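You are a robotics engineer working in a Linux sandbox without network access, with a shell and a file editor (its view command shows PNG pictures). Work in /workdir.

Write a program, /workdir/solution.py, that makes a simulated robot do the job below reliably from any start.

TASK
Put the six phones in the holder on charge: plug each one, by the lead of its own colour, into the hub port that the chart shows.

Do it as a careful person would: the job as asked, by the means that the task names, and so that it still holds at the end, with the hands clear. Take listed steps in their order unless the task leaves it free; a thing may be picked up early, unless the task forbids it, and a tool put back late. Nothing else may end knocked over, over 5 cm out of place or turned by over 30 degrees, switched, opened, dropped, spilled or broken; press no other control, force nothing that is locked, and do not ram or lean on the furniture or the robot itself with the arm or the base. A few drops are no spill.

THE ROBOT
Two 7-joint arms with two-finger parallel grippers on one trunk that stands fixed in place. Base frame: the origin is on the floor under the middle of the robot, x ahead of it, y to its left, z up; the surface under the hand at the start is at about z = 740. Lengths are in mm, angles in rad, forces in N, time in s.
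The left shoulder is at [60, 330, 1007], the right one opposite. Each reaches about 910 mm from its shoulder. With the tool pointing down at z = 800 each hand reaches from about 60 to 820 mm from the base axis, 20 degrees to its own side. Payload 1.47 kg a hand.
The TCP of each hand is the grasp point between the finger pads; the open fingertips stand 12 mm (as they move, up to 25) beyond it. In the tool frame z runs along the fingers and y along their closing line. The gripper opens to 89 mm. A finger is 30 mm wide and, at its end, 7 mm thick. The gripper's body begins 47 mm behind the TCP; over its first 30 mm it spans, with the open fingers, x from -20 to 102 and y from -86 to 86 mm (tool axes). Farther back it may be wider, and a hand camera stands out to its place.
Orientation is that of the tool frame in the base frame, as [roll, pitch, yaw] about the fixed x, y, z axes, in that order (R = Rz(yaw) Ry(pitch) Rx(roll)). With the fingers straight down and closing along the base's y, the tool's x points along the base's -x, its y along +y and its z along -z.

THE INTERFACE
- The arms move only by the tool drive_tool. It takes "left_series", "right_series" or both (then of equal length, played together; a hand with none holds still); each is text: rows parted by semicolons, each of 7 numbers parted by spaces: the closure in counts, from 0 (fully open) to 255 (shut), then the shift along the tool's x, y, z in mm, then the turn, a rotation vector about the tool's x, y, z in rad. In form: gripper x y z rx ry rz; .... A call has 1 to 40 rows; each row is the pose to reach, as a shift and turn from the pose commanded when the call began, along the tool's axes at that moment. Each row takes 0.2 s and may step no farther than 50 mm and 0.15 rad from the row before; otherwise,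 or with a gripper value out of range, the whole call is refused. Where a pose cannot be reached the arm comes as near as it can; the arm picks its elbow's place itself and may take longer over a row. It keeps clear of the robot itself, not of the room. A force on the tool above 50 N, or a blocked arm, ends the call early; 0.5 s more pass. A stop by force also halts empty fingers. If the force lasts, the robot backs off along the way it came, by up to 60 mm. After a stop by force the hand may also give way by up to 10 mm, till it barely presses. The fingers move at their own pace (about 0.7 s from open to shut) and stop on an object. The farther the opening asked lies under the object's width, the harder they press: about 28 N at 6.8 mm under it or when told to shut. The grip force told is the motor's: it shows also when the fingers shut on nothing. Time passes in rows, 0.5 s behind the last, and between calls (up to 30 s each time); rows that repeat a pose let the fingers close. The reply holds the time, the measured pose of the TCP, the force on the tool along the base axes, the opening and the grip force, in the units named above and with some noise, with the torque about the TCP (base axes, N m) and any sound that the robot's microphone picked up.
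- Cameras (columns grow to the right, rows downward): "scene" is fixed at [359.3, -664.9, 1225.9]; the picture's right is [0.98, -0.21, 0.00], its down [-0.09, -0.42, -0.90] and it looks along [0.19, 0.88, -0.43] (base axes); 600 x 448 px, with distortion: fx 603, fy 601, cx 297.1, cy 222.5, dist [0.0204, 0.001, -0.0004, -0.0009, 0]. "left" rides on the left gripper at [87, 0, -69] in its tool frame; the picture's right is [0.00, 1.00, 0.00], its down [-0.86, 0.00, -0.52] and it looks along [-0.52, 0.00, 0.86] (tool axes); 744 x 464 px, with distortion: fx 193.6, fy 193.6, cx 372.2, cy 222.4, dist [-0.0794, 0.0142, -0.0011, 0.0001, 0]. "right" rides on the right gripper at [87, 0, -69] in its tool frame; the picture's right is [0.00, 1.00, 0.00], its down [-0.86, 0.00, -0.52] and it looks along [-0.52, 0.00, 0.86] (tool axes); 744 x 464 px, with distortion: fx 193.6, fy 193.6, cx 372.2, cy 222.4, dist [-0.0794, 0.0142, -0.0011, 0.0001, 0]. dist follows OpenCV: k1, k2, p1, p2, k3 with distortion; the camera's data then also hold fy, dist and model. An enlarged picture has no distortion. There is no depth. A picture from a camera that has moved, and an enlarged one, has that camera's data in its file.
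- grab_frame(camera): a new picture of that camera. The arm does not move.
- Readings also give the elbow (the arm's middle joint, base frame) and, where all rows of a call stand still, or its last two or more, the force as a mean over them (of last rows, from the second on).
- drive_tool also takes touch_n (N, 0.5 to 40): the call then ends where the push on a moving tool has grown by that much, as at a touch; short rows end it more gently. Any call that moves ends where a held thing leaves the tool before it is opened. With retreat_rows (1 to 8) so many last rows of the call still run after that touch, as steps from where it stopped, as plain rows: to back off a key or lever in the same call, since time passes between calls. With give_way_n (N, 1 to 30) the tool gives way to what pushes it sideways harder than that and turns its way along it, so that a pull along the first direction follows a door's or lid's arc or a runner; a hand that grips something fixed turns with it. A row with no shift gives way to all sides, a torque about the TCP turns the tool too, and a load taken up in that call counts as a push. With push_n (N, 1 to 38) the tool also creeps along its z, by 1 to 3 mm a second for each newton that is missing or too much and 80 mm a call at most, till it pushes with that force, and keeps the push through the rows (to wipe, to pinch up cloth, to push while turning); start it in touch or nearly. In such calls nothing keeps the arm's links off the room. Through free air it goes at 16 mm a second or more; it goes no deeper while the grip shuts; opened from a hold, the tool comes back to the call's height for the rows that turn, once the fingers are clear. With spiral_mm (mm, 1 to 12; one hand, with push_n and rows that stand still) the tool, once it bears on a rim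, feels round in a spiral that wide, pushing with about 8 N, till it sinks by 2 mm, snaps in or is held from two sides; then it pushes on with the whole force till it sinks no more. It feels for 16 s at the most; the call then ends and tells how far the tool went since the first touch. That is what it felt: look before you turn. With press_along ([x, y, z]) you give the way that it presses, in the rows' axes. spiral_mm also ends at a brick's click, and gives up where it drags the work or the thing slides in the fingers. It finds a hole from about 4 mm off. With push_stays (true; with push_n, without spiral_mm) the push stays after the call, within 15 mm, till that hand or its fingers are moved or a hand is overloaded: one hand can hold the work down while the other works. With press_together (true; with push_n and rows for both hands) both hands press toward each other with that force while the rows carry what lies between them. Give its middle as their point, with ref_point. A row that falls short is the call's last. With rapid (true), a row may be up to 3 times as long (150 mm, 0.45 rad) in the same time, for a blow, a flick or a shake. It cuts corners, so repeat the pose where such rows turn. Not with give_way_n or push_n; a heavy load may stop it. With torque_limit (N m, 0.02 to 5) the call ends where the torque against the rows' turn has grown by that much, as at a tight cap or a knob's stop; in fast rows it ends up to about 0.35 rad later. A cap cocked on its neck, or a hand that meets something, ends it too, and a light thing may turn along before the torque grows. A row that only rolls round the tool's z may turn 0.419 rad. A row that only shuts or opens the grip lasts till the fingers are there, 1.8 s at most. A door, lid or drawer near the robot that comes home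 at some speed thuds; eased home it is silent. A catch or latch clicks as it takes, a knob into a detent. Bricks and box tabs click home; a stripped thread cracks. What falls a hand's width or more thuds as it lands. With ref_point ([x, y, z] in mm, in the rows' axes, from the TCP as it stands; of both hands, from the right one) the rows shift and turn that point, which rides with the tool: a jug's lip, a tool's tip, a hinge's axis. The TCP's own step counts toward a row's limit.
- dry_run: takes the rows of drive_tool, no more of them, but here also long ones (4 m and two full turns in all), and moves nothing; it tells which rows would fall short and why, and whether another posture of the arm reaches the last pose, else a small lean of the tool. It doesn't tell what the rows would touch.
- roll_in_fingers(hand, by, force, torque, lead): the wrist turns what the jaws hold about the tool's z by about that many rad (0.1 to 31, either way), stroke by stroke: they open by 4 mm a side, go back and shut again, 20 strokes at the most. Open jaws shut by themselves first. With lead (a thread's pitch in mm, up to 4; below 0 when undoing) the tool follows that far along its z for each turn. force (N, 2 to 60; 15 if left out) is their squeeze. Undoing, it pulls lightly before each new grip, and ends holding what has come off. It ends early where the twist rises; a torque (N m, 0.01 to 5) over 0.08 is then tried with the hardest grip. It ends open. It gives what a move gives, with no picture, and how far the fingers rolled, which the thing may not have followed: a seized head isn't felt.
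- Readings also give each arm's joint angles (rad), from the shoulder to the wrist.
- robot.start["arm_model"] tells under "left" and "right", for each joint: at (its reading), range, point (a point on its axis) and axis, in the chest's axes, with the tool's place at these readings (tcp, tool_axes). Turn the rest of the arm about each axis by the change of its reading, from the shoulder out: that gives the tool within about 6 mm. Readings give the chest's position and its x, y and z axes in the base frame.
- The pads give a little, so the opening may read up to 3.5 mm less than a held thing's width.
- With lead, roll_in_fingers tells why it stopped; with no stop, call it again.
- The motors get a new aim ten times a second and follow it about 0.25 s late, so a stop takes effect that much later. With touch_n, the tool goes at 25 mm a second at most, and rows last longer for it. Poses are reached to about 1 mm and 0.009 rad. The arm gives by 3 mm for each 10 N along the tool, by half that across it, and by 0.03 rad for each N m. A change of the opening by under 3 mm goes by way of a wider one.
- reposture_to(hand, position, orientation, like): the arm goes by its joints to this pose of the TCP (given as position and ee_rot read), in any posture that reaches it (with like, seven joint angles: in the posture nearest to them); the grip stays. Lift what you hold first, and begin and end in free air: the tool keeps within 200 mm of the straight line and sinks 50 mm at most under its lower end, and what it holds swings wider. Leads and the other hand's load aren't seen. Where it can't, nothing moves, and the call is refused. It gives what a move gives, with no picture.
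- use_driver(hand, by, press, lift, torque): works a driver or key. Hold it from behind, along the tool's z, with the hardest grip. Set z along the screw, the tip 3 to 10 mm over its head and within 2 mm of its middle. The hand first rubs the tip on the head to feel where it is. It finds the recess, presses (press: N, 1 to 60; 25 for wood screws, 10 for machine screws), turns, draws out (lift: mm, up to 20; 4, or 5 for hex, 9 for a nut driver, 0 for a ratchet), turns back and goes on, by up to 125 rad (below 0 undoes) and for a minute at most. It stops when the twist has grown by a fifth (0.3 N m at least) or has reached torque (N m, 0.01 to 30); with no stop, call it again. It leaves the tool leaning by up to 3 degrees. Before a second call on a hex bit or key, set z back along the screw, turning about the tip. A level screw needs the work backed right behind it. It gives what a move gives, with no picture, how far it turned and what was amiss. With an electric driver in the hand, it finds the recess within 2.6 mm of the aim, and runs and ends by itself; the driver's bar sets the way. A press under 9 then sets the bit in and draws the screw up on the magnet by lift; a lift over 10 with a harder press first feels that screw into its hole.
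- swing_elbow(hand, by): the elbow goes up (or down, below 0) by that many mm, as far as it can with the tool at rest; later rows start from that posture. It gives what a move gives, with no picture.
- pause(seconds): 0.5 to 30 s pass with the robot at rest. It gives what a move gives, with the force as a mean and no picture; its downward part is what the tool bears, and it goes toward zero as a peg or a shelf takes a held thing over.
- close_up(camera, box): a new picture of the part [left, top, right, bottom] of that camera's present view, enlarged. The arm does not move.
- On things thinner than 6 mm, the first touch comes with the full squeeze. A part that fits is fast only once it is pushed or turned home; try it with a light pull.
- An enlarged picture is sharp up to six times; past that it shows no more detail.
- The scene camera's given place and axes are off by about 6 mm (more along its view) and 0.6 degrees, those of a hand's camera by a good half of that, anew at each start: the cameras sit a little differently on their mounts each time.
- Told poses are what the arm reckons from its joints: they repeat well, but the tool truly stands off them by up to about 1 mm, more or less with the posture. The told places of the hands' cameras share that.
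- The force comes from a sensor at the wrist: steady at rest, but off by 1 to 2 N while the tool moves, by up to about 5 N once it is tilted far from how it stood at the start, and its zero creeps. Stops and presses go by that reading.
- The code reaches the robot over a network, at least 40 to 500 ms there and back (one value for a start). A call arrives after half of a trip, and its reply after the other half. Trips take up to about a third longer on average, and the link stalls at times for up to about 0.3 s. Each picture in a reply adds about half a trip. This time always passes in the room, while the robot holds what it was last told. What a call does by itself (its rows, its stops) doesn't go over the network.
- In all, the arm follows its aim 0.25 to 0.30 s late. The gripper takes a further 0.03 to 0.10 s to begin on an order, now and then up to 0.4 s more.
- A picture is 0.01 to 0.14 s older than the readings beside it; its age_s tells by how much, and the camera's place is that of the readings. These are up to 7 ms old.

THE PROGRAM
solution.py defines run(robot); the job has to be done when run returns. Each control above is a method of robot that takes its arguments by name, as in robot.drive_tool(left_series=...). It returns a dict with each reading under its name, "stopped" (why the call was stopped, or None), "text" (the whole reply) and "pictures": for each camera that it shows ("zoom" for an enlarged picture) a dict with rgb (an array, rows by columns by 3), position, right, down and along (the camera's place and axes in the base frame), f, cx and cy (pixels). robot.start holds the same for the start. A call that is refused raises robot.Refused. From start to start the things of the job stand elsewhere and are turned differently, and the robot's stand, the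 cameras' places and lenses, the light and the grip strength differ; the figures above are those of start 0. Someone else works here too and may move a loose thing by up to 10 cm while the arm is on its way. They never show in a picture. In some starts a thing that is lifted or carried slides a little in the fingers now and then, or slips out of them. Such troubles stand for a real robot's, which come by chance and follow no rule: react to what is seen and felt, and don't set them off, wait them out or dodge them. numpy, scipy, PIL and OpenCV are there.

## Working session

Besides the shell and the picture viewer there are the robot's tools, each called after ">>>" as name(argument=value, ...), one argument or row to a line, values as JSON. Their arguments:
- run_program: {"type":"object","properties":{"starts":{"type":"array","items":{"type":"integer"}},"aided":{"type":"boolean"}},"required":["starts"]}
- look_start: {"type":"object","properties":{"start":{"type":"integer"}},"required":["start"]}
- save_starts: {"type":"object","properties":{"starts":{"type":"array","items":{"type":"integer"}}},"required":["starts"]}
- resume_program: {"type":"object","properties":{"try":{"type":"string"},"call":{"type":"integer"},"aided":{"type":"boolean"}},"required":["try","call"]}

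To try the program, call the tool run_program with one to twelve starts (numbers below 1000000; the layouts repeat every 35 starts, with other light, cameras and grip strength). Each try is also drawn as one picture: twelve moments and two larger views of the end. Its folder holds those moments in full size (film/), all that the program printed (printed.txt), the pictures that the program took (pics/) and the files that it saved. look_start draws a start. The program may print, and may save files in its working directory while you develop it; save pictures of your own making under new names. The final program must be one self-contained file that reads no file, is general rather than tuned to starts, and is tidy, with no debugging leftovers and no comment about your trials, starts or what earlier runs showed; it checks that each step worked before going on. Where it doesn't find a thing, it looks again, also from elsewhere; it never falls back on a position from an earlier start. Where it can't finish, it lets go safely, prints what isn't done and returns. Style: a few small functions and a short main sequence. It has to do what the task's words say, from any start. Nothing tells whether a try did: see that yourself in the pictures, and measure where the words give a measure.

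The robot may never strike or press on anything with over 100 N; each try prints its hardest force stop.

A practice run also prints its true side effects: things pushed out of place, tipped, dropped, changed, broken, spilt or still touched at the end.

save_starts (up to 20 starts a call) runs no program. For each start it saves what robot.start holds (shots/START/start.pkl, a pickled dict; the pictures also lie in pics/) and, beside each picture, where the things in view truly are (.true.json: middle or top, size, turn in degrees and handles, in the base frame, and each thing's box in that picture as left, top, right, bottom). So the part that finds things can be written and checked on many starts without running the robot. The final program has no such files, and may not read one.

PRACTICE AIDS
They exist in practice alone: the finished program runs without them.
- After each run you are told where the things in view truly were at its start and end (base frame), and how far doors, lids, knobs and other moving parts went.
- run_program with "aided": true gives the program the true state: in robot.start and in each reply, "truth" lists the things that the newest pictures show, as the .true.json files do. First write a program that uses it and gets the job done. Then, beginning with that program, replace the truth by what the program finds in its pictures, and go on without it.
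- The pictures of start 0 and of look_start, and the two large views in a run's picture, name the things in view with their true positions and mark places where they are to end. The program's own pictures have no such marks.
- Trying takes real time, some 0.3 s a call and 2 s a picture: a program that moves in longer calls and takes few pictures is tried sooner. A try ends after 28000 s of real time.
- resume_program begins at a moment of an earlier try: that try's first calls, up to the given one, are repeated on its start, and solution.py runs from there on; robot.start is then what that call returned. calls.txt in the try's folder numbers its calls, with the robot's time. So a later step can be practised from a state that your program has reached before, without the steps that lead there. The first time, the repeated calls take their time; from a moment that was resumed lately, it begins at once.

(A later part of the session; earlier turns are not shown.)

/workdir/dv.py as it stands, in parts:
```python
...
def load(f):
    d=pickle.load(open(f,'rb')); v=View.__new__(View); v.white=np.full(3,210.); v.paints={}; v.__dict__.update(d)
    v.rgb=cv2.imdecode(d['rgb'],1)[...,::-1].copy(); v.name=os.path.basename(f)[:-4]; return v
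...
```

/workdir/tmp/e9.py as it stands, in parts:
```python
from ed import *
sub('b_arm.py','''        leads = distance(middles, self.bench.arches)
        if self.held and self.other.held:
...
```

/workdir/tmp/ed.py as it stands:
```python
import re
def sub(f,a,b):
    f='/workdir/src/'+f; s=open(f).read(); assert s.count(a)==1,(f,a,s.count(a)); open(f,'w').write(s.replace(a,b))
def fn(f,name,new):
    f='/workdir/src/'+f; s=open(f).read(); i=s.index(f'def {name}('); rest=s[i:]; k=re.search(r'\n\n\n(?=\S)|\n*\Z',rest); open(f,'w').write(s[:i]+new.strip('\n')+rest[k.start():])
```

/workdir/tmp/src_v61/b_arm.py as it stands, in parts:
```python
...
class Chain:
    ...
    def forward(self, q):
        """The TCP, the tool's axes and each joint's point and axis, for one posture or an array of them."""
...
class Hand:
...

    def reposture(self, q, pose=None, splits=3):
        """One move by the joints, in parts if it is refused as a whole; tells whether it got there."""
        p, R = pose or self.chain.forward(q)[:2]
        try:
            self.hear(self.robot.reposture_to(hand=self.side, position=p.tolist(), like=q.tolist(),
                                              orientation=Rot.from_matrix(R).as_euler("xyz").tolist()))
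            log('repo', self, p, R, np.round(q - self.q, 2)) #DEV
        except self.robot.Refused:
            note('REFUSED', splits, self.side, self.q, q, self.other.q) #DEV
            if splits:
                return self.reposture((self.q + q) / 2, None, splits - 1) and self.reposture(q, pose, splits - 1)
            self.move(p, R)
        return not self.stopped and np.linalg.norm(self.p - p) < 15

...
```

```bash
cd /workdir && export PYTHONPATH=$PYTHONPATH:/workdir:/workdir/tmp && python3 - <<'EOF'
from ed import *
sub('b_arm.py','''        """One move by the joints, in parts if it is refused as a whole; tells whether it got there."""
        p, R = pose or self.chain.forward(q)[:2]
        try:
''','''        """A move by the joints, in halves if it is long or is refused; tells whether it got there."""
        p, R = pose or self.chain.forward(q)[:2]
        halves = lambda: self.reposture((self.q + q) / 2, None, splits - 1) and self.reposture(q, pose, splits - 1)
        if splits > 1 and np.abs(q - self.q).max() > 1.4:
            return halves()
        try:
''')
sub('b_arm.py','''                return self.reposture((self.q + q) / 2, None, splits - 1) and self.reposture(q, pose, splits - 1)
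''','''                return halves()
''')
sub('b_arm.py','pose=None, splits=3)','pose=None, splits=4)')
EOF
./mk.sh; python3 - <<'EOF'
import pickle,numpy as np,collections
rows,ref=pickle.load(open('/workdir/tmp/rp.pkl','rb'))
print(collections.Counter(r[1] for r in ref))
for r in ref:
    if r[1]=='0': print(r[0],r[2],r[3],r[4])
EOF
```

```text
Counter({'3': 202, '2': 77, '0': 77, '1': 49})
020_start26 left [ 2.85  1.36 -1.59  2.54 -2.36 -0.11 -2.48] [ 2.76  1.41 -1.57  2.43 -2.41 -0.19 -2.43]
020_start26 left [ 2.85  1.36 -1.58  2.53 -2.39 -0.11 -2.43] [ 2.77  1.41 -1.57  2.43 -2.43 -0.19 -2.4 ]
020_start26 left [ 2.85  1.36 -1.58  2.54 -2.35 -0.11 -2.48] [ 2.77  1.41 -1.57  2.43 -2.4  -0.19 -2.44]
020_start26 left [ 2.85  1.37 -1.58  2.54 -2.35 -0.11 -2.47] [ 2.77  1.42 -1.57  2.43 -2.4  -0.19 -2.43]
020_start26 left [ 2.85  1.36 -1.59  2.56 -2.28 -0.1  -2.56] [ 2.77  1.41 -1.58  2.44 -2.34 -0.18 -2.5 ]
020_start26 left [ 2.86  1.35 -1.61  2.57 -2.22 -0.1  -2.63] [ 2.78  1.4  -1.59  2.46 -2.28 -0.18 -2.57]
020_start26 left [ 2.85  1.36 -1.58  2.54 -2.35 -0.1  -2.47] [ 2.77  1.41 -1.57  2.43 -2.4  -0.18 -2.44]
020_start26 left [ 2.85  1.36 -1.58  2.54 -2.35 -0.11 -2.48] [ 2.77  1.41 -1.57  2.43 -2.4  -0.19 -2.44]
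020_start26 left [ 2.85  1.36 -1.6   2.56 -2.28 -0.1  -2.56] [ 2.78  1.41 -1.58  2.45 -2.34 -0.18 -2.5 ]
020_start26 left [ 2.85  1.36 -1.58  2.54 -2.35 -0.11 -2.47] [ 2.77  1.41 -1.57  2.43 -2.4  -0.19 -2.44]
020_start26 left [ 2.85  1.36 -1.58  2.54 -2.34 -0.11 -2.48] [ 2.77  1.41 -1.58  2.44 -2.38 -0.18 -2.46]
020_start26 left [ 2.85  1.36 -1.58  2.54 -2.35 -0.11 -2.48] [ 2.79  1.41 -1.57  2.45 -2.39 -0.18 -2.44]
020_start26 left [ 2.81  1.45 -1.66  2.57 -1.84 -0.2  -3.05] [ 2.72  1.46 -1.56  2.36 -2.43 -0.26 -2.41]
020_start26 left [ 2.82  1.44 -1.66  2.58 -1.85 -0.2  -3.05] [ 2.7   1.5  -1.59  2.38 -2.18 -0.31 -2.7 ]
020_start26 left [ 2.85  1.36 -1.59  2.55 -2.34 -0.11 -2.49] [ 2.77  1.41 -1.57  2.44 -2.38 -0.17 -2.46]
020_start26 left [ 2.85  1.36 -1.58  2.54 -2.38 -0.11 -2.45] [ 2.78  1.41 -1.57  2.44 -2.41 -0.18 -2.43]
020_start26 left [ 2.85  1.36 -1.58  2.54 -2.35 -0.11 -2.48] [ 2.79  1.41 -1.57  2.46 -2.39 -0.18 -2.45]
020_start26 left [ 2.83  1.4  -1.65  2.58 -1.89 -0.16 -3.03] [ 2.73  1.46 -1.55  2.38 -2.42 -0.24 -2.43]
020_start26 left [ 2.83  1.4  -1.65  2.58 -1.89 -0.15 -3.02] [ 2.72  1.48 -1.59  2.4  -2.19 -0.27 -2.7 ]
020_start26 left [ 2.86  1.36 -1.58  2.55 -2.35 -0.11 -2.47] [ 2.78  1.41 -1.57  2.45 -2.39 -0.17 -2.45]
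020_start26 left [ 2.81  1.4  -1.65  2.57 -1.85 -0.15 -3.06] [ 2.7   1.46 -1.55  2.35 -2.42 -0.24 -2.42]
020_start26 left [ 2.85  1.36 -1.58  2.54 -2.36 -0.11 -2.48] [ 2.77  1.41 -1.58  2.45 -2.38 -0.18 -2.47]
020_start26 left [ 2.81  1.38 -1.65  2.57 -1.87 -0.13 -3.05] [ 2.7   1.46 -1.57  2.35 -2.4  -0.24 -2.47]
020_start26 left [ 2.85  1.37 -1.58  2.54 -2.38 -0.11 -2.44] [ 2.79  1.42 -1.56  2.45 -2.41 -0.18 -2.42]
020_start26 left [ 2.82  1.43 -1.66  2.59 -1.83 -0.18 -3.08] [ 2.72  1.47 -1.55  2.36 -2.44 -0.25 -2.39]
020_start26 left [ 2.82  1.42 -1.66  2.59 -1.83 -0.18 -3.08] [ 2.71  1.49 -1.59  2.39 -2.17 -0.29 -2.71]
020_start26 left [ 2.85  1.36 -1.58  2.54 -2.35 -0.11 -2.48] [ 2.76  1.41 -1.57  2.42 -2.39 -0.19 -2.44]
020_start26 left [ 2.85  1.36 -1.59  2.54 -2.35 -0.11 -2.48] [ 2.78  1.41 -1.58  2.44 -2.39 -0.19 -2.45]
020_start26 left [ 2.85  1.36 -1.59  2.54 -2.36 -0.11 -2.48] [ 2.78  1.41 -1.57  2.44 -2.4  -0.19 -2.44]
020_start26 left [ 2.85  1.36 -1.59  2.56 -2.29 -0.1  -2.55] [ 2.8   1.37 -1.55  2.53 -2.29 -0.07 -2.53]
020_start26 left [ 2.81  1.32 -1.58  2.57 -2.11 -0.03 -2.75] [ 2.75  1.37 -1.51  2.5  -2.29 -0.03 -2.51]
020_start26 left [ 2.77  1.18 -1.54  2.6  -1.98  0.13 -2.96] [ 2.7   1.28 -1.49  2.52 -2.13  0.09 -2.71]
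020_start26 left [ 2.85  1.36 -1.61  2.56 -2.24 -0.11 -2.61] [ 2.81  1.35 -1.57  2.54 -2.25 -0.07 -2.59]
020_start26 left [ 2.82  1.32 -1.59  2.57 -2.17 -0.05 -2.69] [ 2.77  1.34 -1.54  2.53 -2.25 -0.03 -2.58]
020_start26 left [ 2.78  1.29 -1.56  2.57 -2.05  0.02 -2.83] [ 2.74  1.31 -1.52  2.54 -2.16  0.03 -2.69]
020_start26 left [ 2.75  1.07 -1.53  2.61 -1.96  0.23 -3.01] [ 2.69  1.33 -1.48  2.5  -2.26  0.04 -2.55]
020_start26 left [ 2.75  1.07 -1.53  2.61 -1.97  0.23 -3.01] [ 2.69  1.13 -1.48  2.56 -2.04  0.22 -2.88]
020_start26 left [ 2.75  1.07 -1.53  2.61 -1.97  0.23 -3.01] [ 2.64  1.19 -1.44  2.52 -2.12  0.21 -2.75]
020_start26 left [ 2.85  1.36 -1.58  2.54 -2.36 -0.11 -2.47] [ 2.81  1.36 -1.55  2.53 -2.35 -0.07 -2.46]
020_start26 left [ 2.82  1.33 -1.58  2.57 -2.17 -0.05 -2.69] [ 2.78  1.36 -1.52  2.51 -2.35 -0.04 -2.45]
020_start26 left [ 2.79  1.27 -1.55  2.57 -2.13  0.04 -2.74] [ 2.75  1.31 -1.51  2.53 -2.24  0.03 -2.59]
020_start26 left [ 2.76  1.1  -1.53  2.6  -2.01  0.21 -2.95] [ 2.7   1.36 -1.47  2.49 -2.34  0.03 -2.44]
020_start26 left [ 2.7   0.99 -1.48  2.6  -1.97  0.33 -3.02] [ 2.67  1.08 -1.45  2.56 -2.06  0.29 -2.87]
020_start26 left [ 2.7   0.99 -1.48  2.6  -1.97  0.33 -3.02] [ 2.63  1.17 -1.41  2.52 -2.15  0.24 -2.71]
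020_start26 left [ 2.85  1.36 -1.58  2.54 -2.35 -0.11 -2.48] [ 2.8   1.36 -1.54  2.52 -2.35 -0.07 -2.46]
020_start26 left [ 2.81  1.32 -1.58  2.57 -2.17 -0.03 -2.69] [ 2.75  1.36 -1.5   2.49 -2.35 -0.03 -2.44]
020_start26 left [ 2.77  1.18 -1.54  2.59 -2.    0.13 -2.92] [ 2.7   1.27 -1.48  2.52 -2.18  0.08 -2.67]
020_start26 left [ 2.77  1.18 -1.54  2.59 -2.01  0.13 -2.92] [ 2.64  1.37 -1.42  2.45 -2.35  0.04 -2.41]
020_start26 left [ 2.85  1.36 -1.59  2.55 -2.31 -0.11 -2.52] [ 2.81  1.36 -1.56  2.53 -2.31 -0.07 -2.51]
020_start26 left [ 2.82  1.33 -1.59  2.57 -2.16 -0.04 -2.7 ] [ 2.77  1.36 -1.53  2.51 -2.31 -0.04 -2.5 ]
020_start26 left [ 2.78  1.27 -1.56  2.57 -2.09  0.04 -2.79] [ 2.73  1.31 -1.51  2.53 -2.2   0.03 -2.64]
020_start26 left [ 2.74  1.06 -1.53  2.61 -1.98  0.24 -3.01] [ 2.68  1.35 -1.47  2.48 -2.31  0.03 -2.48]
020_start26 left [ 2.74  1.06 -1.53  2.61 -1.98  0.24 -3.  ] [ 2.69  1.13 -1.48  2.56 -2.06  0.22 -2.86]
020_start26 left [ 2.74  1.06 -1.52  2.6  -1.98  0.24 -3.  ] [ 2.63  1.2  -1.44  2.51 -2.14  0.21 -2.72]
020_start26 left [ 2.86  1.36 -1.6   2.56 -2.26 -0.1  -2.58] [ 2.82  1.35 -1.57  2.55 -2.27 -0.07 -2.57]
020_start26 left [ 2.82  1.32 -1.59  2.57 -2.18 -0.04 -2.69] [ 2.78  1.35 -1.54  2.53 -2.27 -0.03 -2.55]
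020_start26 left [ 2.79  1.28 -1.56  2.58 -2.06  0.02 -2.81] [ 2.75  1.31 -1.52  2.54 -2.17  0.03 -2.67]
020_start26 left [ 2.76  1.12 -1.53  2.6  -2.    0.18 -2.94] [ 2.7   1.33 -1.47  2.5  -2.28  0.04 -2.53]
020_start26 left [ 2.7   0.98 -1.48  2.61 -1.97  0.34 -3.04] [ 2.66  1.06 -1.45  2.56 -2.05  0.3  -2.9 ]
020_start26 left [ 2.7   0.98 -1.48  2.6  -1.97  0.34 -3.04] [ 2.62  1.14 -1.41  2.52 -2.13  0.26 -2.76]
020_start26 left [ 2.85  1.35 -1.58  2.54 -2.37 -0.1  -2.47] [ 2.81  1.33 -1.55  2.54 -2.37 -0.06 -2.45]
020_start26 left [ 2.82  1.31 -1.58  2.56 -2.26 -0.05 -2.58] [ 2.78  1.3  -1.52  2.54 -2.37 -0.02 -2.43]
020_start26 left [ 2.79  1.28 -1.54  2.57 -2.26 -0.01 -2.57] [ 2.75  1.27 -1.5   2.55 -2.32  0.02 -2.48]
020_start26 left [ 2.76  1.12 -1.53  2.62 -2.12  0.14 -2.78] [ 2.71  1.26 -1.46  2.54 -2.37  0.06 -2.39]
020_start26 left [ 2.71  1.03 -1.5   2.62 -2.08  0.23 -2.84] [ 2.68  1.06 -1.46  2.6  -2.16  0.23 -2.71]
020_start26 left [ 2.68  0.96 -1.46  2.63 -2.1   0.31 -2.82] [ 2.64  1.09 -1.42  2.58 -2.23  0.22 -2.58]
020_start26 left [ 2.63  0.93 -1.42  2.62 -2.15  0.34 -2.77] [ 2.6   1.04 -1.38  2.58 -2.27  0.28 -2.55]
020_start26 left [ 2.58  0.9  -1.37  2.62 -2.19  0.41 -2.7 ] [ 2.57  1.16 -1.34  2.54 -2.38  0.22 -2.32]
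020_start26 left [ 2.85  1.36 -1.58  2.53 -2.39 -0.11 -2.44] [ 2.8   1.32 -1.54  2.54 -2.42 -0.05 -2.4 ]
020_start26 left [ 2.81  1.3  -1.56  2.56 -2.32 -0.02 -2.53] [ 2.74  1.29 -1.5   2.54 -2.45  0.02 -2.37]
020_start26 left [ 2.76  1.15 -1.55  2.61 -2.18  0.13 -2.75] [ 2.7   1.18 -1.49  2.58 -2.35  0.14 -2.52]
020_start26 left [ 2.71  1.02 -1.52  2.63 -2.18  0.26 -2.8 ] [ 2.64  1.21 -1.43  2.54 -2.52  0.16 -2.3 ]
020_start26 left [ 2.63  0.95 -1.47  2.62 -2.26  0.33 -2.74] [ 2.58  0.98 -1.42  2.6  -2.36  0.36 -2.6 ]
020_start26 left [ 2.57  0.91 -1.42  2.62 -2.32  0.42 -2.68] [ 2.53  1.01 -1.38  2.59 -2.45  0.38 -2.45]
020_start26 left [ 2.47  0.98 -1.33  2.58 -2.51  0.44 -2.39] [ 2.43  1.07 -1.28  2.55 -2.64  0.43 -2.16]
021_start49 left [-0.22 -0.66  0.85  2.9   1.75  0.22  0.13] [-0.17 -0.65  0.89  2.91  1.85  0.15 -0.05]
021_start49 left [-0.15 -0.64  0.87  2.92  1.85  0.14 -0.05] [-0.12 -0.65  0.93  2.93  1.95  0.08 -0.22]
```

>>> run_program(
  starts=[35,36,37,38,39,40,42,43,44,47],
)

```text
start 35: the program ran to its end; ended at 1301 s after 743 calls; force stops 0; side effects: none; picture: runs/028_start35/film.png
truly, at the start (base frame, mm): red charging lead middle [612.0, 402.0, 743.0]; red wide plug middle [728.0, 428.0, 744.0], turned -86.0 degrees; red small plug middle [730.0, 392.0, 744.0], turned -86.0 degrees; blue charging lead middle [477.0, 390.0, 742.0]; blue wide plug middle [597.0, 386.0, 744.0], turned -101.0 degrees; blue small plug middle [594.0, 350.0, 745.0], turned -101.0 degrees; green charging lead middle [501.0, 265.0, 742.0]; green wide plug middle [615.0, 302.0, 744.0], turned -81.0 degrees; green small plug middle [621.0, 266.0, 744.0], turned -81.0 degrees; yellow charging lead middle [564.0, -5.0, 742.0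]; yellow wide plug middle [643.0, 88.0, 744.0], turned -68.0 degrees; yellow small plug middle [656.0, 54.0, 744.0], turned -68.0 degrees; white charging lead middle [507.0, -99.0, 742.0]; white wide plug middle [627.0, -98.0, 744.0], turned -98.0 degrees; white small plug middle [625.0, -134.0, 745.0], turned -98.0 degrees; purple charging lead middle [579.0, -159.0, 742.0]
truly, at the end (base frame, mm): red charging lead middle [624.0, 265.0, 849.0]; red wide plug middle [544.0, 181.0, 788.0], turned -91.0 degrees; red small plug middle [705.0, 315.0, 888.0], turned -89.0 degrees; blue charging lead middle [648.0, 169.0, 884.0]; blue wide plug middle [544.0, 215.0, 788.0], turned 89.0 degrees; blue small plug middle [705.0, 241.0, 869.0], turned 172.0 degrees; green charging lead middle [659.0, 85.0, 877.0]; green wide plug middle [544.0, 113.0, 788.0], turned 89.0 degrees; green small plug middle [705.0, 167.0, 888.0], turned 89.0 degrees; yellow charging lead middle [646.0, 127.0, 859.0]; yellow wide plug middle [544.0, 147.0, 788.0], turned 90.0 degrees; yellow small plug middle [704.0, 93.0, 888.0], turned 91.0 degrees; white charging lead middle [640.0, 68.0, 878.0]; white wide plug middle [544.0, 45.0, 788.0], turned -90.0 degrees; white small plug middle [706.0, 19.0, 869.0], turned 14.0 degrees; purple charging lead middle [633.0, 3.0, 870.0]

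start 36: the program ran to its end; ended at 1099 s after 618 calls; force stops 0; side effects: none; picture: runs/028_start36/film.png
truly, at the start (base frame, mm): red charging lead middle [527.0, 315.0, 743.0]; red wide plug middle [632.0, 368.0, 744.0], turned -76.0 degrees; red small plug middle [647.0, 334.0, 744.0], turned -73.0 degrees; blue charging lead middle [474.0, 293.0, 744.0]; blue wide plug middle [598.0, 276.0, 745.0], turned -104.0 degrees; blue small plug middle [583.0, 246.0, 745.0], turned -99.0 degrees; green charging lead middle [426.0, 204.0, 742.0]; green wide plug middle [546.0, 204.0, 744.0], turned -99.0 degrees; green small plug middle [540.0, 168.0, 744.0], turned -99.0 degrees; yellow charging lead middle [526.0, -114.0, 742.0]; yellow wide plug middle [632.0, -56.0, 744.0], turned -82.0 degrees; yellow small plug middle [637.0, -92.0, 744.0], turned -82.0 degrees; white charging lead middle [526.0, -236.0, 742.0]; white wide plug middle [641.0, -203.0, 744.0], turned -82.0 degrees; white small plug middle [649.0, -238.0, 745.0], turned -82.0 degrees; purple charging lead middle [644.0, -218.0, 744.0]
truly, at the end (base frame, mm): red charging lead middle [644.0, 104.0, 919.0]; red wide plug middle [544.0, 81.0, 788.0], turned 90.0 degrees; red small plug middle [705.0, 215.0, 888.0], turned 90.0 degrees; blue charging lead middle [653.0, 82.0, 899.0]; blue wide plug middle [544.0, 115.0, 788.0], turned 89.0 degrees; blue small plug middle [705.0, 141.0, 869.0], turned 90.0 degrees; green charging lead middle [673.0, 0.0, 853.0]; green wide plug middle [544.0, 13.0, 788.0], turned 90.0 degrees; green small plug middle [705.0, 67.0, 888.0], turned 90.0 degrees; yellow charging lead middle [641.0, 18.0, 861.0]; yellow wide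 plug middle [544.0, 47.0, 788.0], turned 91.0 degrees; yellow small plug middle [705.0, -6.0, 888.0], turned 90.0 degrees; white charging lead middle [652.0, -32.0, 861.0]; white wide plug middle [544.0, -55.0, 788.0], turned -89.0 degrees; white small plug middle [705.0, -81.0, 869.0], turned -14.0 degrees; purple charging lead middle [640.0, -103.0, 849.0]

start 37: the program ran to its end; ended at 1015 s after 680 calls; force stops 0; side effects: none; picture: runs/028_start37/film.png
truly, at the start (base frame, mm): red charging lead middle [448.0, 375.0, 742.0]; red wide plug middle [562.0, 415.0, 744.0], turned -79.0 degrees; red small plug middle [568.0, 379.0, 744.0], turned -79.0 degrees; blue charging lead middle [401.0, 295.0, 742.0]; blue wide plug middle [517.0, 327.0, 744.0], turned -83.0 degrees; blue small plug middle [524.0, 291.0, 745.0], turned -83.0 degrees; green charging lead middle [460.0, 222.0, 742.0]; green wide plug middle [576.0, 223.0, 744.0], turned -88.0 degrees; green small plug middle [577.0, 187.0, 744.0], turned -88.0 degrees; yellow charging lead middle [486.0, -13.0, 757.0]; yellow wide plug middle [589.0, -33.0, 744.0], turned -95.0 degrees; yellow small plug middle [586.0, -69.0, 744.0], turned -95.0 degrees; white charging lead middle [414.0, -114.0, 743.0]; white wide plug middle [531.0, -140.0, 744.0], turned -111.0 degrees; white small plug middle [521.0, -173.0, 746.0], turned -112.0 degrees; purple charging lead middle [565.0, -182.0, 742.0]
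truly, at the end (base frame, mm): red charging lead middle [583.0, 158.0, 927.0]; red wide plug middle [493.0, 131.0, 788.0], turned 90.0 degrees; red small plug middle [654.0, 265.0, 888.0], turned 90.0 degrees; blue charging lead middle [581.0, 121.0, 907.0]; blue wide plug middle [494.0, 165.0, 788.0], turned 89.0 degrees; blue small plug middle [655.0, 191.0, 869.0], turned 83.0 degrees; green charging lead middle [592.0, 25.0, 889.0]; green wide plug middle [494.0, 63.0, 788.0], turned 90.0 degrees; green small plug middle [655.0, 117.0, 888.0], turned 89.0 degrees; yellow charging lead middle [625.0, 55.0, 880.0]; yellow wide plug middle [494.0, 97.0, 788.0], turned -90.0 degrees; yellow small plug middle [654.0, 43.0, 888.0], turned 90.0 degrees; white charging lead middle [598.0, -31.0, 837.0]; white wide plug middle [494.0, -5.0, 788.0], turned 89.0 degrees; white small plug middle [655.0, -31.0, 869.0], turned 134.0 degrees; purple charging lead middle [587.0, -50.0, 857.0]

start 38: the program ran to its end; ended at 893 s after 580 calls; force stops 0; side effects: none; picture: runs/028_start38/film.png
truly, at the start (base frame, mm): red charging lead middle [395.0, 296.0, 741.0]; red wide plug middle [503.0, 350.0, 744.0], turned -72.0 degrees; red small plug middle [514.0, 315.0, 744.0], turned -72.0 degrees; blue charging lead middle [515.0, 269.0, 742.0]; blue wide plug middle [637.0, 283.0, 744.0], turned -103.0 degrees; blue small plug middle [632.0, 247.0, 745.0], turned -103.0 degrees; green charging lead middle [438.0, 157.0, 742.0]; green wide plug middle [546.0, 209.0, 744.0], turned -73.0 degrees; green small plug middle [557.0, 175.0, 744.0], turned -73.0 degrees; yellow charging lead middle [560.0, -117.0, 742.0]; yellow wide plug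 middle [629.0, -26.0, 744.0], turned -92.0 degrees; yellow small plug middle [628.0, -62.0, 744.0], turned -92.0 degrees; white charging lead middle [481.0, -218.0, 742.0]; white wide plug middle [597.0, -189.0, 744.0], turned -85.0 degrees; white small plug middle [604.0, -225.0, 745.0], turned -85.0 degrees; purple charging lead middle [609.0, -246.0, 742.0]
truly, at the end (base frame, mm): red charging lead middle [634.0, 109.0, 929.0]; red wide plug middle [543.0, 81.0, 789.0], turned 89.0 degrees; red small plug middle [705.0, 215.0, 888.0], turned 92.0 degrees; blue charging lead middle [646.0, 73.0, 898.0]; blue wide plug middle [544.0, 115.0, 788.0], turned 89.0 degrees; blue small plug middle [705.0, 141.0, 869.0], turned 92.0 degrees; green charging lead middle [643.0, -19.0, 900.0]; green wide plug middle [544.0, 13.0, 788.0], turned 90.0 degrees; green small plug middle [705.0, 67.0, 888.0], turned 90.0 degrees; yellow charging lead middle [638.0, 40.0, 833.0]; yellow wide plug middle [544.0, 46.0, 788.0], turned 90.0 degrees; yellow small plug middle [705.0, -7.0, 888.0], turned 90.0 degrees; white charging lead middle [643.0, -42.0, 915.0]; white wide plug middle [544.0, -55.0, 788.0], turned 90.0 degrees; white small plug middle [705.0, -81.0, 869.0], turned 81.0 degrees; purple charging lead middle [614.0, -69.0, 898.0]

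start 39: the program ran to its end; ended at 2062 s after 1242 calls; force stops 0; side effects: none; picture: runs/028_start39/film.png
truly, at the start (base frame, mm): red charging lead middle [427.0, 329.0, 742.0]; red wide plug middle [547.0, 333.0, 744.0], turned -97.0 degrees; red small plug middle [543.0, 297.0, 744.0], turned -97.0 degrees; blue charging lead middle [511.0, 265.0, 742.0]; blue wide plug middle [631.0, 283.0, 744.0], turned -94.0 degrees; blue small plug middle [632.0, 247.0, 745.0], turned -94.0 degrees; green charging lead middle [512.0, 188.0, 742.0]; green wide plug middle [630.0, 165.0, 744.0], turned -109.0 degrees; green small plug middle [618.0, 131.0, 744.0], turned -109.0 degrees; yellow charging lead middle [533.0, -37.0, 758.0]; yellow wide plug middle [619.0, -49.0, 744.0], turned -83.0 degrees; yellow small plug middle [623.0, -85.0, 744.0], turned -83.0 degrees; white charging lead middle [530.0, -142.0, 742.0]; white wide plug middle [649.0, -123.0, 744.0], turned -89.0 degrees; white small plug middle [652.0, -159.0, 745.0], turned -89.0 degrees; purple charging lead middle [480.0, -279.0, 742.0]
truly, at the end (base frame, mm): red charging lead middle [639.0, 107.0, 925.0]; red wide plug middle [544.0, 81.0, 788.0], turned 89.0 degrees; red small plug middle [704.0, 215.0, 888.0], turned 90.0 degrees; blue charging lead middle [645.0, 70.0, 894.0]; blue wide plug middle [544.0, 115.0, 788.0], turned 89.0 degrees; blue small plug middle [705.0, 141.0, 869.0], turned 93.0 degrees; green charging lead middle [664.0, -8.0, 879.0]; green wide plug middle [544.0, 13.0, 788.0], turned 88.0 degrees; green small plug middle [705.0, 67.0, 888.0], turned 90.0 degrees; yellow charging lead middle [687.0, 87.0, 840.0]; yellow wide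 plug middle [648.0, 20.0, 749.0], turned -7.0 degrees; yellow small plug middle [705.0, -7.0, 888.0], turned 91.0 degrees; white charging lead middle [650.0, -81.0, 843.0]; white wide plug middle [544.0, -55.0, 788.0], turned 90.0 degrees; white small plug middle [705.0, -81.0, 868.0], turned 89.0 degrees; purple charging lead middle [638.0, -99.0, 857.0]
Not done: the yellow lead's plug for the hub; it lies out of sight or out of reach.

start 40: the program ran to its end; ended at 945 s after 628 calls; force stops 0; side effects: none; picture: runs/028_start40/film.png
truly, at the start (base frame, mm): red charging lead middle [601.0, 337.0, 742.0]; red wide plug middle [721.0, 329.0, 744.0], turned -102.0 degrees; red small plug middle [714.0, 294.0, 744.0], turned -102.0 degrees; blue charging lead middle [513.0, 290.0, 742.0]; blue wide plug middle [633.0, 289.0, 744.0], turned -99.0 degrees; blue small plug middle [631.0, 253.0, 745.0], turned -99.0 degrees; green charging lead middle [444.0, 207.0, 742.0]; green wide plug middle [564.0, 217.0, 744.0], turned -94.0 degrees; green small plug middle [561.0, 181.0, 744.0], turned -94.0 degrees; yellow charging lead middle [517.0, -112.0, 742.0]; yellow wide plug middle [638.0, -108.0, 744.0], turned -102.0 degrees; yellow small plug middle [630.0, -143.0, 744.0], turned -102.0 degrees; white charging lead middle [470.0, -251.0, 742.0]; white wide plug middle [575.0, -193.0, 744.0], turned -69.0 degrees; white small plug middle [591.0, -225.0, 745.0], turned -70.0 degrees; purple charging lead middle [600.0, -211.0, 744.0]
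truly, at the end (base frame, mm): red charging lead middle [659.0, 106.0, 905.0]; red wide plug middle [544.0, 81.0, 788.0], turned 90.0 degrees; red small plug middle [704.0, 215.0, 888.0], turned 90.0 degrees; blue charging lead middle [644.0, 69.0, 893.0]; blue wide plug middle [544.0, 116.0, 788.0], turned 89.0 degrees; blue small plug middle [705.0, 141.0, 869.0], turned 90.0 degrees; green charging lead middle [669.0, -4.0, 867.0]; green wide plug middle [544.0, 13.0, 788.0], turned 89.0 degrees; green small plug middle [705.0, 67.0, 888.0], turned 90.0 degrees; yellow charging lead middle [648.0, 9.0, 855.0]; yellow wide plug middle [544.0, 47.0, 788.0], turned 90.0 degrees; yellow small plug middle [705.0, -7.0, 888.0], turned 90.0 degrees; white charging lead middle [662.0, -74.0, 865.0]; white wide plug middle [544.0, -55.0, 788.0], turned 91.0 degrees; white small plug middle [705.0, -81.0, 869.0], turned 96.0 degrees; purple charging lead middle [617.0, -118.0, 872.0]

start 42: the program ran to its end; ended at 877 s after 531 calls; force stops 0; side effects: none; picture: runs/028_start42/film.png
truly, at the start (base frame, mm): red charging lead middle [534.0, 409.0, 741.0]; red wide plug middle [644.0, 363.0, 744.0], turned -122.0 degrees; red small plug middle [625.0, 332.0, 744.0], turned -122.0 degrees; blue charging lead middle [493.0, 296.0, 742.0]; blue wide plug middle [612.0, 276.0, 744.0], turned -108.0 degrees; blue small plug middle [604.0, 241.0, 745.0], turned -108.0 degrees; green charging lead middle [516.0, 172.0, 742.0]; green wide plug middle [614.0, 152.0, 744.0], turned -78.0 degrees; green small plug middle [621.0, 117.0, 744.0], turned -78.0 degrees; yellow charging lead middle [578.0, -79.0, 743.0]; yellow wide plug middle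 [637.0, 23.0, 744.0], turned -72.0 degrees; yellow small plug middle [648.0, -11.0, 744.0], turned -72.0 degrees; white charging lead middle [416.0, -196.0, 742.0]; white wide plug middle [533.0, -169.0, 744.0], turned -86.0 degrees; white small plug middle [540.0, -204.0, 745.0], turned -86.0 degrees; purple charging lead middle [522.0, -290.0, 742.0]
truly, at the end (base frame, mm): red charging lead middle [651.0, 103.0, 914.0]; red wide plug middle [544.0, 81.0, 788.0], turned 90.0 degrees; red small plug middle [705.0, 215.0, 888.0], turned 90.0 degrees; blue charging lead middle [647.0, 69.0, 892.0]; blue wide plug middle [544.0, 115.0, 788.0], turned 90.0 degrees; blue small plug middle [705.0, 141.0, 869.0], turned 91.0 degrees; green charging lead middle [637.0, -33.0, 855.0]; green wide plug middle [543.0, 13.0, 788.0], turned 90.0 degrees; green small plug middle [705.0, 66.0, 890.0], turned 88.0 degrees; yellow charging lead middle [645.0, 29.0, 850.0]; yellow wide plug middle [544.0, 47.0, 788.0], turned 91.0 degrees; yellow small plug middle [705.0, -7.0, 888.0], turned 90.0 degrees; white charging lead middle [624.0, -56.0, 856.0]; white wide plug middle [544.0, -55.0, 788.0], turned 90.0 degrees; white small plug middle [705.0, -81.0, 869.0], turned 97.0 degrees; purple charging lead middle [636.0, -98.0, 859.0]

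start 43: the program ran to its end; ended at 975 s after 560 calls; force stops 0; side effects: none; picture: runs/028_start43/film.png
truly, at the start (base frame, mm): red charging lead middle [595.0, 265.0, 746.0]; red wide plug middle [686.0, 341.0, 744.0], turned -55.0 degrees; red small plug middle [707.0, 311.0, 744.0], turned -55.0 degrees; blue charging lead middle [499.0, 292.0, 742.0]; blue wide plug middle [616.0, 267.0, 744.0], turned -111.0 degrees; blue small plug middle [607.0, 233.0, 745.0], turned -111.0 degrees; green charging lead middle [556.0, 183.0, 742.0]; green wide plug middle [624.0, 126.0, 744.0], turned -87.0 degrees; green small plug middle [625.0, 90.0, 744.0], turned -87.0 degrees; yellow charging lead middle [541.0, -55.0, 756.0]; yellow wide plug middle [646.0, -21.0, 744.0], turned -83.0 degrees; yellow small plug middle [650.0, -57.0, 744.0], turned -83.0 degrees; white charging lead middle [520.0, -119.0, 742.0]; white wide plug middle [638.0, -141.0, 744.0], turned -109.0 degrees; white small plug middle [629.0, -177.0, 745.0], turned -109.0 degrees; purple charging lead middle [524.0, -286.0, 742.0]
truly, at the end (base frame, mm): red charging lead middle [660.0, 111.0, 907.0]; red wide plug middle [544.0, 81.0, 788.0], turned 90.0 degrees; red small plug middle [705.0, 215.0, 888.0], turned 90.0 degrees; blue charging lead middle [648.0, 70.0, 893.0]; blue wide plug middle [544.0, 115.0, 788.0], turned 89.0 degrees; blue small plug middle [705.0, 141.0, 869.0], turned 81.0 degrees; green charging lead middle [638.0, 69.0, 839.0]; green wide plug middle [544.0, 13.0, 788.0], turned -90.0 degrees; green small plug middle [705.0, 69.0, 889.0], turned 90.0 degrees; yellow charging lead middle [679.0, 22.0, 836.0]; yellow wide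 plug middle [544.0, 47.0, 788.0], turned -90.0 degrees; yellow small plug middle [705.0, -7.0, 888.0], turned 89.0 degrees; white charging lead middle [649.0, -76.0, 843.0]; white wide plug middle [544.0, -55.0, 788.0], turned 91.0 degrees; white small plug middle [705.0, -81.0, 869.0], turned 89.0 degrees; purple charging lead middle [639.0, -99.0, 855.0]

start 44: the program ran to its end; ended at 821 s after 509 calls; force stops 0; side effects: none; picture: runs/028_start44/film.png
truly, at the start (base frame, mm): red charging lead middle [435.0, 443.0, 741.0]; red wide plug middle [550.0, 410.0, 745.0], turned -115.0 degrees; red small plug middle [535.0, 377.0, 744.0], turned -115.0 degrees; blue charging lead middle [433.0, 316.0, 742.0]; blue wide plug middle [553.0, 320.0, 744.0], turned -97.0 degrees; blue small plug middle [552.0, 284.0, 745.0], turned -97.0 degrees; green charging lead middle [424.0, 251.0, 742.0]; green wide plug middle [544.0, 247.0, 744.0], turned -101.0 degrees; green small plug middle [537.0, 211.0, 744.0], turned -101.0 degrees; yellow charging lead middle [330.0, -69.0, 740.0]; yellow wide plug middle [449.0, -58.0, 744.0], turned -93.0 degrees; yellow small plug middle [447.0, -94.0, 744.0], turned -93.0 degrees; white charging lead middle [460.0, -118.0, 742.0]; white wide plug middle [575.0, -75.0, 744.0], turned -94.0 degrees; white small plug middle [576.0, -112.0, 745.0], turned -94.0 degrees; purple charging lead middle [499.0, -211.0, 742.0]
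truly, at the end (base frame, mm): red charging lead middle [597.0, 154.0, 917.0]; red wide plug middle [494.0, 131.0, 788.0], turned 90.0 degrees; red small plug middle [655.0, 265.0, 888.0], turned 90.0 degrees; blue charging lead middle [584.0, 120.0, 902.0]; blue wide plug middle [494.0, 165.0, 788.0], turned 90.0 degrees; blue small plug middle [655.0, 191.0, 869.0], turned 90.0 degrees; green charging lead middle [600.0, 33.0, 896.0]; green wide plug middle [494.0, 64.0, 788.0], turned 90.0 degrees; green small plug middle [655.0, 117.0, 888.0], turned 89.0 degrees; yellow charging lead middle [597.0, 58.0, 856.0]; yellow wide plug middle [494.0, 97.0, 788.0], turned 90.0 degrees; yellow small plug middle [655.0, 43.0, 888.0], turned 90.0 degrees; white charging lead middle [573.0, -42.0, 880.0]; white wide plug middle [494.0, -5.0, 788.0], turned 90.0 degrees; white small plug middle [655.0, -31.0, 869.0], turned 94.0 degrees; purple charging lead middle [568.0, -56.0, 870.0]

start 47: the program ran to its end; ended at 781 s after 542 calls; force stops 0; side effects: none; picture: runs/028_start47/film.png
truly, at the start (base frame, mm): red charging lead middle [429.0, 383.0, 742.0]; red wide plug middle [546.0, 411.0, 744.0], turned -85.0 degrees; red small plug middle [548.0, 375.0, 744.0], turned -85.0 degrees; blue charging lead middle [387.0, 282.0, 742.0]; blue wide plug middle [503.0, 314.0, 744.0], turned -83.0 degrees; blue small plug middle [510.0, 279.0, 745.0], turned -83.0 degrees; green charging lead middle [460.0, 259.0, 745.0]; green wide plug middle [580.0, 255.0, 744.0], turned -105.0 degrees; green small plug middle [570.0, 220.0, 744.0], turned -105.0 degrees; yellow charging lead middle [520.0, 55.0, 773.0]; yellow wide plug middle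 [604.0, -6.0, 744.0], turned -121.0 degrees; yellow small plug middle [585.0, -37.0, 744.0], turned -121.0 degrees; white charging lead middle [460.0, -115.0, 742.0]; white wide plug middle [578.0, -136.0, 744.0], turned -109.0 degrees; white small plug middle [570.0, -171.0, 745.0], turned -109.0 degrees; purple charging lead middle [337.0, -252.0, 741.0]
truly, at the end (base frame, mm): red charging lead middle [590.0, 156.0, 924.0]; red wide plug middle [494.0, 131.0, 788.0], turned 89.0 degrees; red small plug middle [655.0, 265.0, 888.0], turned 90.0 degrees; blue charging lead middle [582.0, 120.0, 905.0]; blue wide plug middle [494.0, 165.0, 788.0], turned 89.0 degrees; blue small plug middle [655.0, 191.0, 869.0], turned 91.0 degrees; green charging lead middle [616.0, 44.0, 885.0]; green wide plug middle [494.0, 63.0, 788.0], turned 90.0 degrees; green small plug middle [655.0, 117.0, 888.0], turned 89.0 degrees; yellow charging lead middle [610.0, 35.0, 840.0]; yellow wide plug middle [494.0, 97.0, 788.0], turned 92.0 degrees; yellow small plug middle [655.0, 43.0, 888.0], turned 89.0 degrees; white charging lead middle [600.0, -34.0, 841.0]; white wide plug middle [494.0, -5.0, 788.0], turned 89.0 degrees; white small plug middle [655.0, -31.0, 869.0], turned 85.0 degrees; purple charging lead middle [587.0, -50.0, 857.0]
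```

```bash
cd /workdir && export PYTHONPATH=$PYTHONPATH:/workdir:/workdir/tmp && cp -r src tmp/src_v62 && cp solution.py tmp/solution_v62_dev.py && python3 sm.py 028 | cut -c1-220 | head -150
```

```text
## 35: snaps 12 refusals 2 END cpu 102 real 1818
    yellow hand_over@62 hang1/1 near 0.25 [-0.15 0. -0.32] 0.83 w=16.0 | NOTRAVEL
    white fetch@192 srch1 round [ 637.8 -136.4 746.2] yaw=-8 dip=-1 roll=-0 s=0.74 t=3.7 | something lies close beside it
    white let_go@227 
    white fetch@242 srch1 round [ 486.7 -181.7 745.6] yaw=-81 dip=-2 roll=0 s=0.59 t=4.1 | something lies close beside it
    white let_go@277 
    white fetch@292 srch6 round [450.3 155.8 745.5] yaw=54 dip=7 roll=-0 s=0.57 t=-0.8 w=9.9
    white hand_over@318 hang4/2 near 0.25 [-0.03 -0.28 0.05] 0.78 w=16.0 | NOTRAVELx2
    white plug_in@370 held 0.67 moved [ 1.7 -1.3 0.8] sock [0.4 0. 0. ] 1.0 poke -0.3 rim -0.2 phone 8.1 | NOTRAVEL; AGAIN; OUTWARD
    blue fetch@396 srch1 round [604.7 347.8 745.2] yaw=-11 dip=-1 roll=0 s=0.77 t=3.3 | something lies close beside it
    blue let_go@425 
    blue hand_over@457 hang2/2 near 0.25 [ 0.19 0.33 -0.02] 0.81 w=16.0
    purple plug_in@553 held 0.81 moved [-0.7 -0.8 -0.3] | a plug slipped in the fingers
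    purple let_go@560 
    purple hand_over@562 hang1/1 near 0.25 [-0.07 -0.03 -0.05] 0.83 w=15.6 | thud
    red fetch@618 srch1 wide [702. 431.4 744.4] yaw=9 dip=1 roll=0 s=0.87 t=0.8 w=16.0 | NOTRAVELx9
    red let_go@635 
## 36: snaps 12 refusals 4 END cpu 72 real 1589
    green plug_in@175 held 0.82 moved [0.5 0.8 0.3] held 0.83 moved [ 0.7 -0.2 0.5] sock [-0.6 -0.6 0. ] 1.0 sock [-0.2 0.4 0. ] 1.0 poke 2.9 poke -0.3 rim 0.2 rim 0.5 phone 0.9 phone 7.6 snap
    white fetch@206 srch1 round [ 659.9 -235.3 745.6] yaw=8 dip=-1 roll=1 s=0.76 t=3.8 | something lies close beside it
    white let_go@236 
    white hand_over@268 hang3/2 near 0.25 [-0.05 -0.21 -0.11] 0.85 w=16.1
    white plug_in@315 held 0.63 moved [-0.5 0.6 -0.4] sock [-0.2 1.2 0. ] 0.99 poke 0.2 rim 1.2 phone 16.2 snap | NOTRAVEL; OUTWARD
    red hand_over@510 hang2/1 near 0.25 [ 0.07 0.01 -0.01] 0.72 w=16.1 | NOTRAVEL
    red plug_in@532 | a plug slipped in the fingers
    red let_go@536 
## 37: snaps 12 refusals 4 END cpu 76 real 1568
    yellow hand_over@61 hang3/2 near 0.25 [-0.17 0.26 -0.24] 0.81 w=16.0
    yellow plug_in@108 held 0.79 moved [ 2.2 -0.9 1.4] sock [ 0.2 -0.6 0. ] 0.97 poke 0.5 rim 0.6 phone 7.6 snap | NOTRAVEL; OUTWARD
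    green plug_in@165 held 0.68 moved [ 0.6 -1. 0.2] sock [0.2 0. 0. ] 0.65 sock [0. 0. 0.] 0.65 poke 1.0 rim 0.1 hub 9.2 snap | HIDDENx2
    white fetch@212 srch1 round [ 533.2 -178.1 745.3] yaw=-22 dip=2 roll=-0 s=0.76 t=4.1 | something lies close beside it
    white let_go@247 
    white fetch@262 srch1 round [ 484.8 -201.2 745.8] yaw=-54 dip=-1 roll=-0 s=0.75 t=3.0 | something lies close beside it
    white MIRROR@292 hang3/1 near 0.25 [ 0. -0.01 0.02] 0.84 w=9.5
    white let_go@311 
    white hand_over@321 hang4/2 near 0.25 [-0.02 0.28 -0.1 ] 0.74 w=16.0
    white plug_in@369 held 0.54 moved [ 4.7 -1.2 2.3] held 0.54 moved [1.4 0. 0.8] sock [0.2 0. 0. ] 0.96 sock [-0.2 0.6 0. ] 0.91 poke -4.4 poke 10.1 rim 0.2 phone 0.0 | the face round its socket is not to be felt
    white plug_in@396 held 0.53 moved [0.5 0.2 0.3] sock [-0.2 -0.8 0. ] 0.74 poke 9.1 | HIDDEN; the face round its socket is not to be felt
    white let_go@404 
## 38: snaps 12 refusals 4 END cpu 69 real 1378
    yellow hand_over@68 hang3/2 near 0.25 [-0.01 0.04 -0.67] 0.86 w=15.9
    purple fetch@359 srch1 cable [ 658.7 -218.1 742. ] yaw=15 dip=-0 roll=0 s=0.80 t=0.4 w=2.7 | NOTRAVELx14
    purple let_go@374 
    red plug_in@511 held 0.78 moved [-0.1 -2.2 -0.1] sock [0.2 0. 0. ] 0.68 sock [-0.4 -0.2 0. ] 0.96 poke 2.9 rim 0.4 hub 8.0 snap | HIDDEN
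## 39: snaps 12 refusals 2 END cpu 608 real 2769 ('yellow', 'hub')
    yellow hand_over@64 hang4/2 near 0.25 [-0.15 -0.18 0.56] 0.48 w=15.9
    yellow plug_in@111 held 0.81 moved [ 1.6 -1.9 1. ] sock [-0.2 0.2 0. ] 0.99 poke 1.2 rim 0.7 phone 7.9 snap | pop; thud
    yellow fetch@145 srch3 | NOTRAVELx9; it lies out of sight or out of reach
    yellow fetch@155 srch7 | NOTRAVELx36; it lies out of sight or out of reach
    yellow fetch@172 srch7 | NOTRAVELx36; it lies out of sight or out of reach
    yellow fetch@190 srch7 | NOTRAVELx36; it lies out of sight or out of reach
    yellow fetch@208 srch7 | NOTRAVELx36; it lies out of sight or out of reach
    yellow fetch@226 srch7 | NOTRAVELx36; it lies out of sight or out of reach
    yellow fetch@244 srch7 | NOTRAVELx36; it lies out of sight or out of reach
    yellow fetch@262 srch7 | NOTRAVELx36; it lies out of sight or out of reach
    yellow fetch@280 srch7 | NOTRAVELx36; it lies out of sight or out of reach
    yellow fetch@298 srch7 | NOTRAVELx36; it lies out of sight or out of reach
    yellow fetch@316 srch7 | NOTRAVELx36; it lies out of sight or out of reach
    yellow fetch@334 srch7 | NOTRAVELx36; it lies out of sight or out of reach
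    yellow fetch@352 srch7 | NOTRAVELx36; it lies out of sight or out of reach
    yellow fetch@370 srch7 | NOTRAVELx36; it lies out of sight or out of reach
    yellow fetch@388 srch7 | NOTRAVELx36; it lies out of sight or out of reach
    yellow fetch@406 srch7 | NOTRAVELx36; it lies out of sight or out of reach
    yellow fetch@424 srch7 | NOTRAVELx36; it lies out of sight or out of reach
    yellow fetch@442 srch7 | NOTRAVELx36; it lies out of sight or out of reach
    yellow fetch@460 srch7 | NOTRAVELx36; it lies out of sight or out of reach
    yellow fetch@478 srch7 | NOTRAVELx36; it lies out of sight or out of reach
    yellow fetch@861 srch7 | NOTRAVELx36; it lies out of sight or out of reach
    yellow fetch@880 srch7 | NOTRAVELx36; it lies out of sight or out of reach
    yellow fetch@898 srch7 | NOTRAVELx36; it lies out of sight or out of reach
    yellow fetch@916 srch7 | NOTRAVELx36; it lies out of sight or out of reach
    yellow fetch@934 srch7 | NOTRAVELx36; it lies out of sight or out of reach
    yellow fetch@952 srch7 | NOTRAVELx36; it lies out of sight or out of reach
    yellow fetch@970 srch7 | NOTRAVELx36; it lies out of sight or out of reach
    yellow fetch@988 srch7 | NOTRAVELx36; it lies out of sight or out of reach
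    yellow fetch@1006 srch7 | NOTRAVELx36; it lies out of sight or out of reach
    yellow fetch@1024 srch7 | NOTRAVELx36; it lies out of sight or out of reach
    yellow fetch@1042 srch7 | NOTRAVELx36; it lies out of sight or out of reach
    yellow fetch@1060 srch7 | NOTRAVELx36; it lies out of sight or out of reach
    yellow fetch@1078 srch7 | NOTRAVELx36; it lies out of sight or out of reach
    yellow fetch@1096 srch7 | NOTRAVELx36; it lies out of sight or out of reach
    yellow fetch@1114 srch7 | NOTRAVELx36; it lies out of sight or out of reach
    yellow fetch@1132 srch7 | NOTRAVELx36; it lies out of sight or out of reach
    yellow fetch@1150 srch7 | NOTRAVELx36; it lies out of sight or out of reach
    yellow fetch@1168 srch7 | NOTRAVELx36; it lies out of sight or out of reach
    yellow fetch@1186 srch7 | NOTRAVELx36; it lies out of sight or out of reach
    yellow fetch@1204 srch7 | NOTRAVELx36; it lies out of sight or out of reach
## 40: snaps 12 refusals 5 END cpu 73 real 1464
    white fetch@195 srch1 round [ 603.1 -220.8 745.8] yaw=20 dip=-2 roll=-0 s=0.70 t=3.3 | something lies close beside it
    white let_go@226 
    purple fetch@390 srch1 wide [ 671.9 -229. 745. ] yaw=-40 dip=1 roll=0 s=0.85 t=1.4 w=16.0 | NOTRAVEL
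    purple let_go@405 
    purple hand_over@434 hang4/2 near 0.25 [-0.14 -0.34 0.08] 0.76 w=16.0
    purple plug_in@484 held 0.73 moved [1.7 0.5 1.1] sock [ 1. -1.4 0. ] 0.87 poke -0.6 rim 0.8 phone 8.4 snap | NOTRAVEL; OUTWARD
    red fetch@507 srch1 flat [727.9 291.9 743.6] yaw=-13 dip=1 roll=0 s=0.83 t=1.8 w=12.7 | NOTRAVEL
    red hand_over@523 hang12/1 near 0.25 [-0.05 0.05 -0. ] 0.66 w=16.0 | NOTRAVELx2
## 42: snaps 12 refusals 5 END cpu 68 real 1309
    yellow hand_over@64 hang1/1 near 0.25 [-0.31 -0.05 -0.46] 0.78 w=16.0 | NOTRAVEL
    green hand_over@137 hang4/2 near 0.25 [-0.02 0.03 0.36] 0.82 w=16.0
    white fetch@205 srch3 round [ 551.1 -202.6 746.5] yaw=4 dip=-1 roll=1 s=0.75 t=0.1 w=9.9
## 43: snaps 12 refusals 3 END cpu 62 real 1372
    yellow hand_over@68 hang3/2 near 0.25 [-0.15 0.25 -0.05] 0.79 w=16.1 | NOTRAVEL
    yellow plug_in@116 held 0.8 moved [ 1. -1.2 0.7] sock [ 0.4 -0.6 0. ] 0.96 poke -1.1 rim 0.7 phone 8.6 snap | NOTRAVEL; OUTWARD
    green hand_over@155 hang4/2 near 0.25 [ 0.12 0.02 -0.69] 0.64 w=16.1
    green plug_in@205 held 0.8 moved [ 0.8 -0.4 0.5] held 0.8 moved [0. 0.2 0. ] sock [0. 0.4 0. ] 0.96 sock [0.2 0.4 0. ] 0.94 poke 0.1 poke -0.2 rim -2.0 rim 0.5 phone 7.5 snap | NOTRAVEL; OUTWARD
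    red hand_over@477 hang2/1 near 0.25 [-0.29 0.03 0.05] 0.83 w=16.1 | NOTRAVEL
## 44: snaps 12 refusals 6 END cpu 55 real 1235
    green fetch@116 srch1 flat [550.7 209.5 745. ] yaw=-11 dip=1 roll=0 s=0.80 t=-0.1 w=12.8 | NOTRAVEL
## 47: snaps 12 refusals 8 END cpu 60 real 1234
    yellow hand_over@63 hang3/2 near 0.25 [-0.18 -0.06 0.19] 0.76 w=16.1
    yellow plug_in@109 held 0.81 moved [ 1.4 -2.2 0.9] sock [ 0.2 -0.2 0. ] 0.99 poke 1.1 rim 0.5 phone 7.6 snap | NOTRAVEL; OUTWARD
    green plug_in@170 held 0.69 moved [ 1.2 -2.1 0.4] sock [-0.4 0.2 0. ] 0.71 sock [0. 0. 0.] 0.73 poke 0.0 rim 0.6 hub 9.3 snap | HIDDENx2
```

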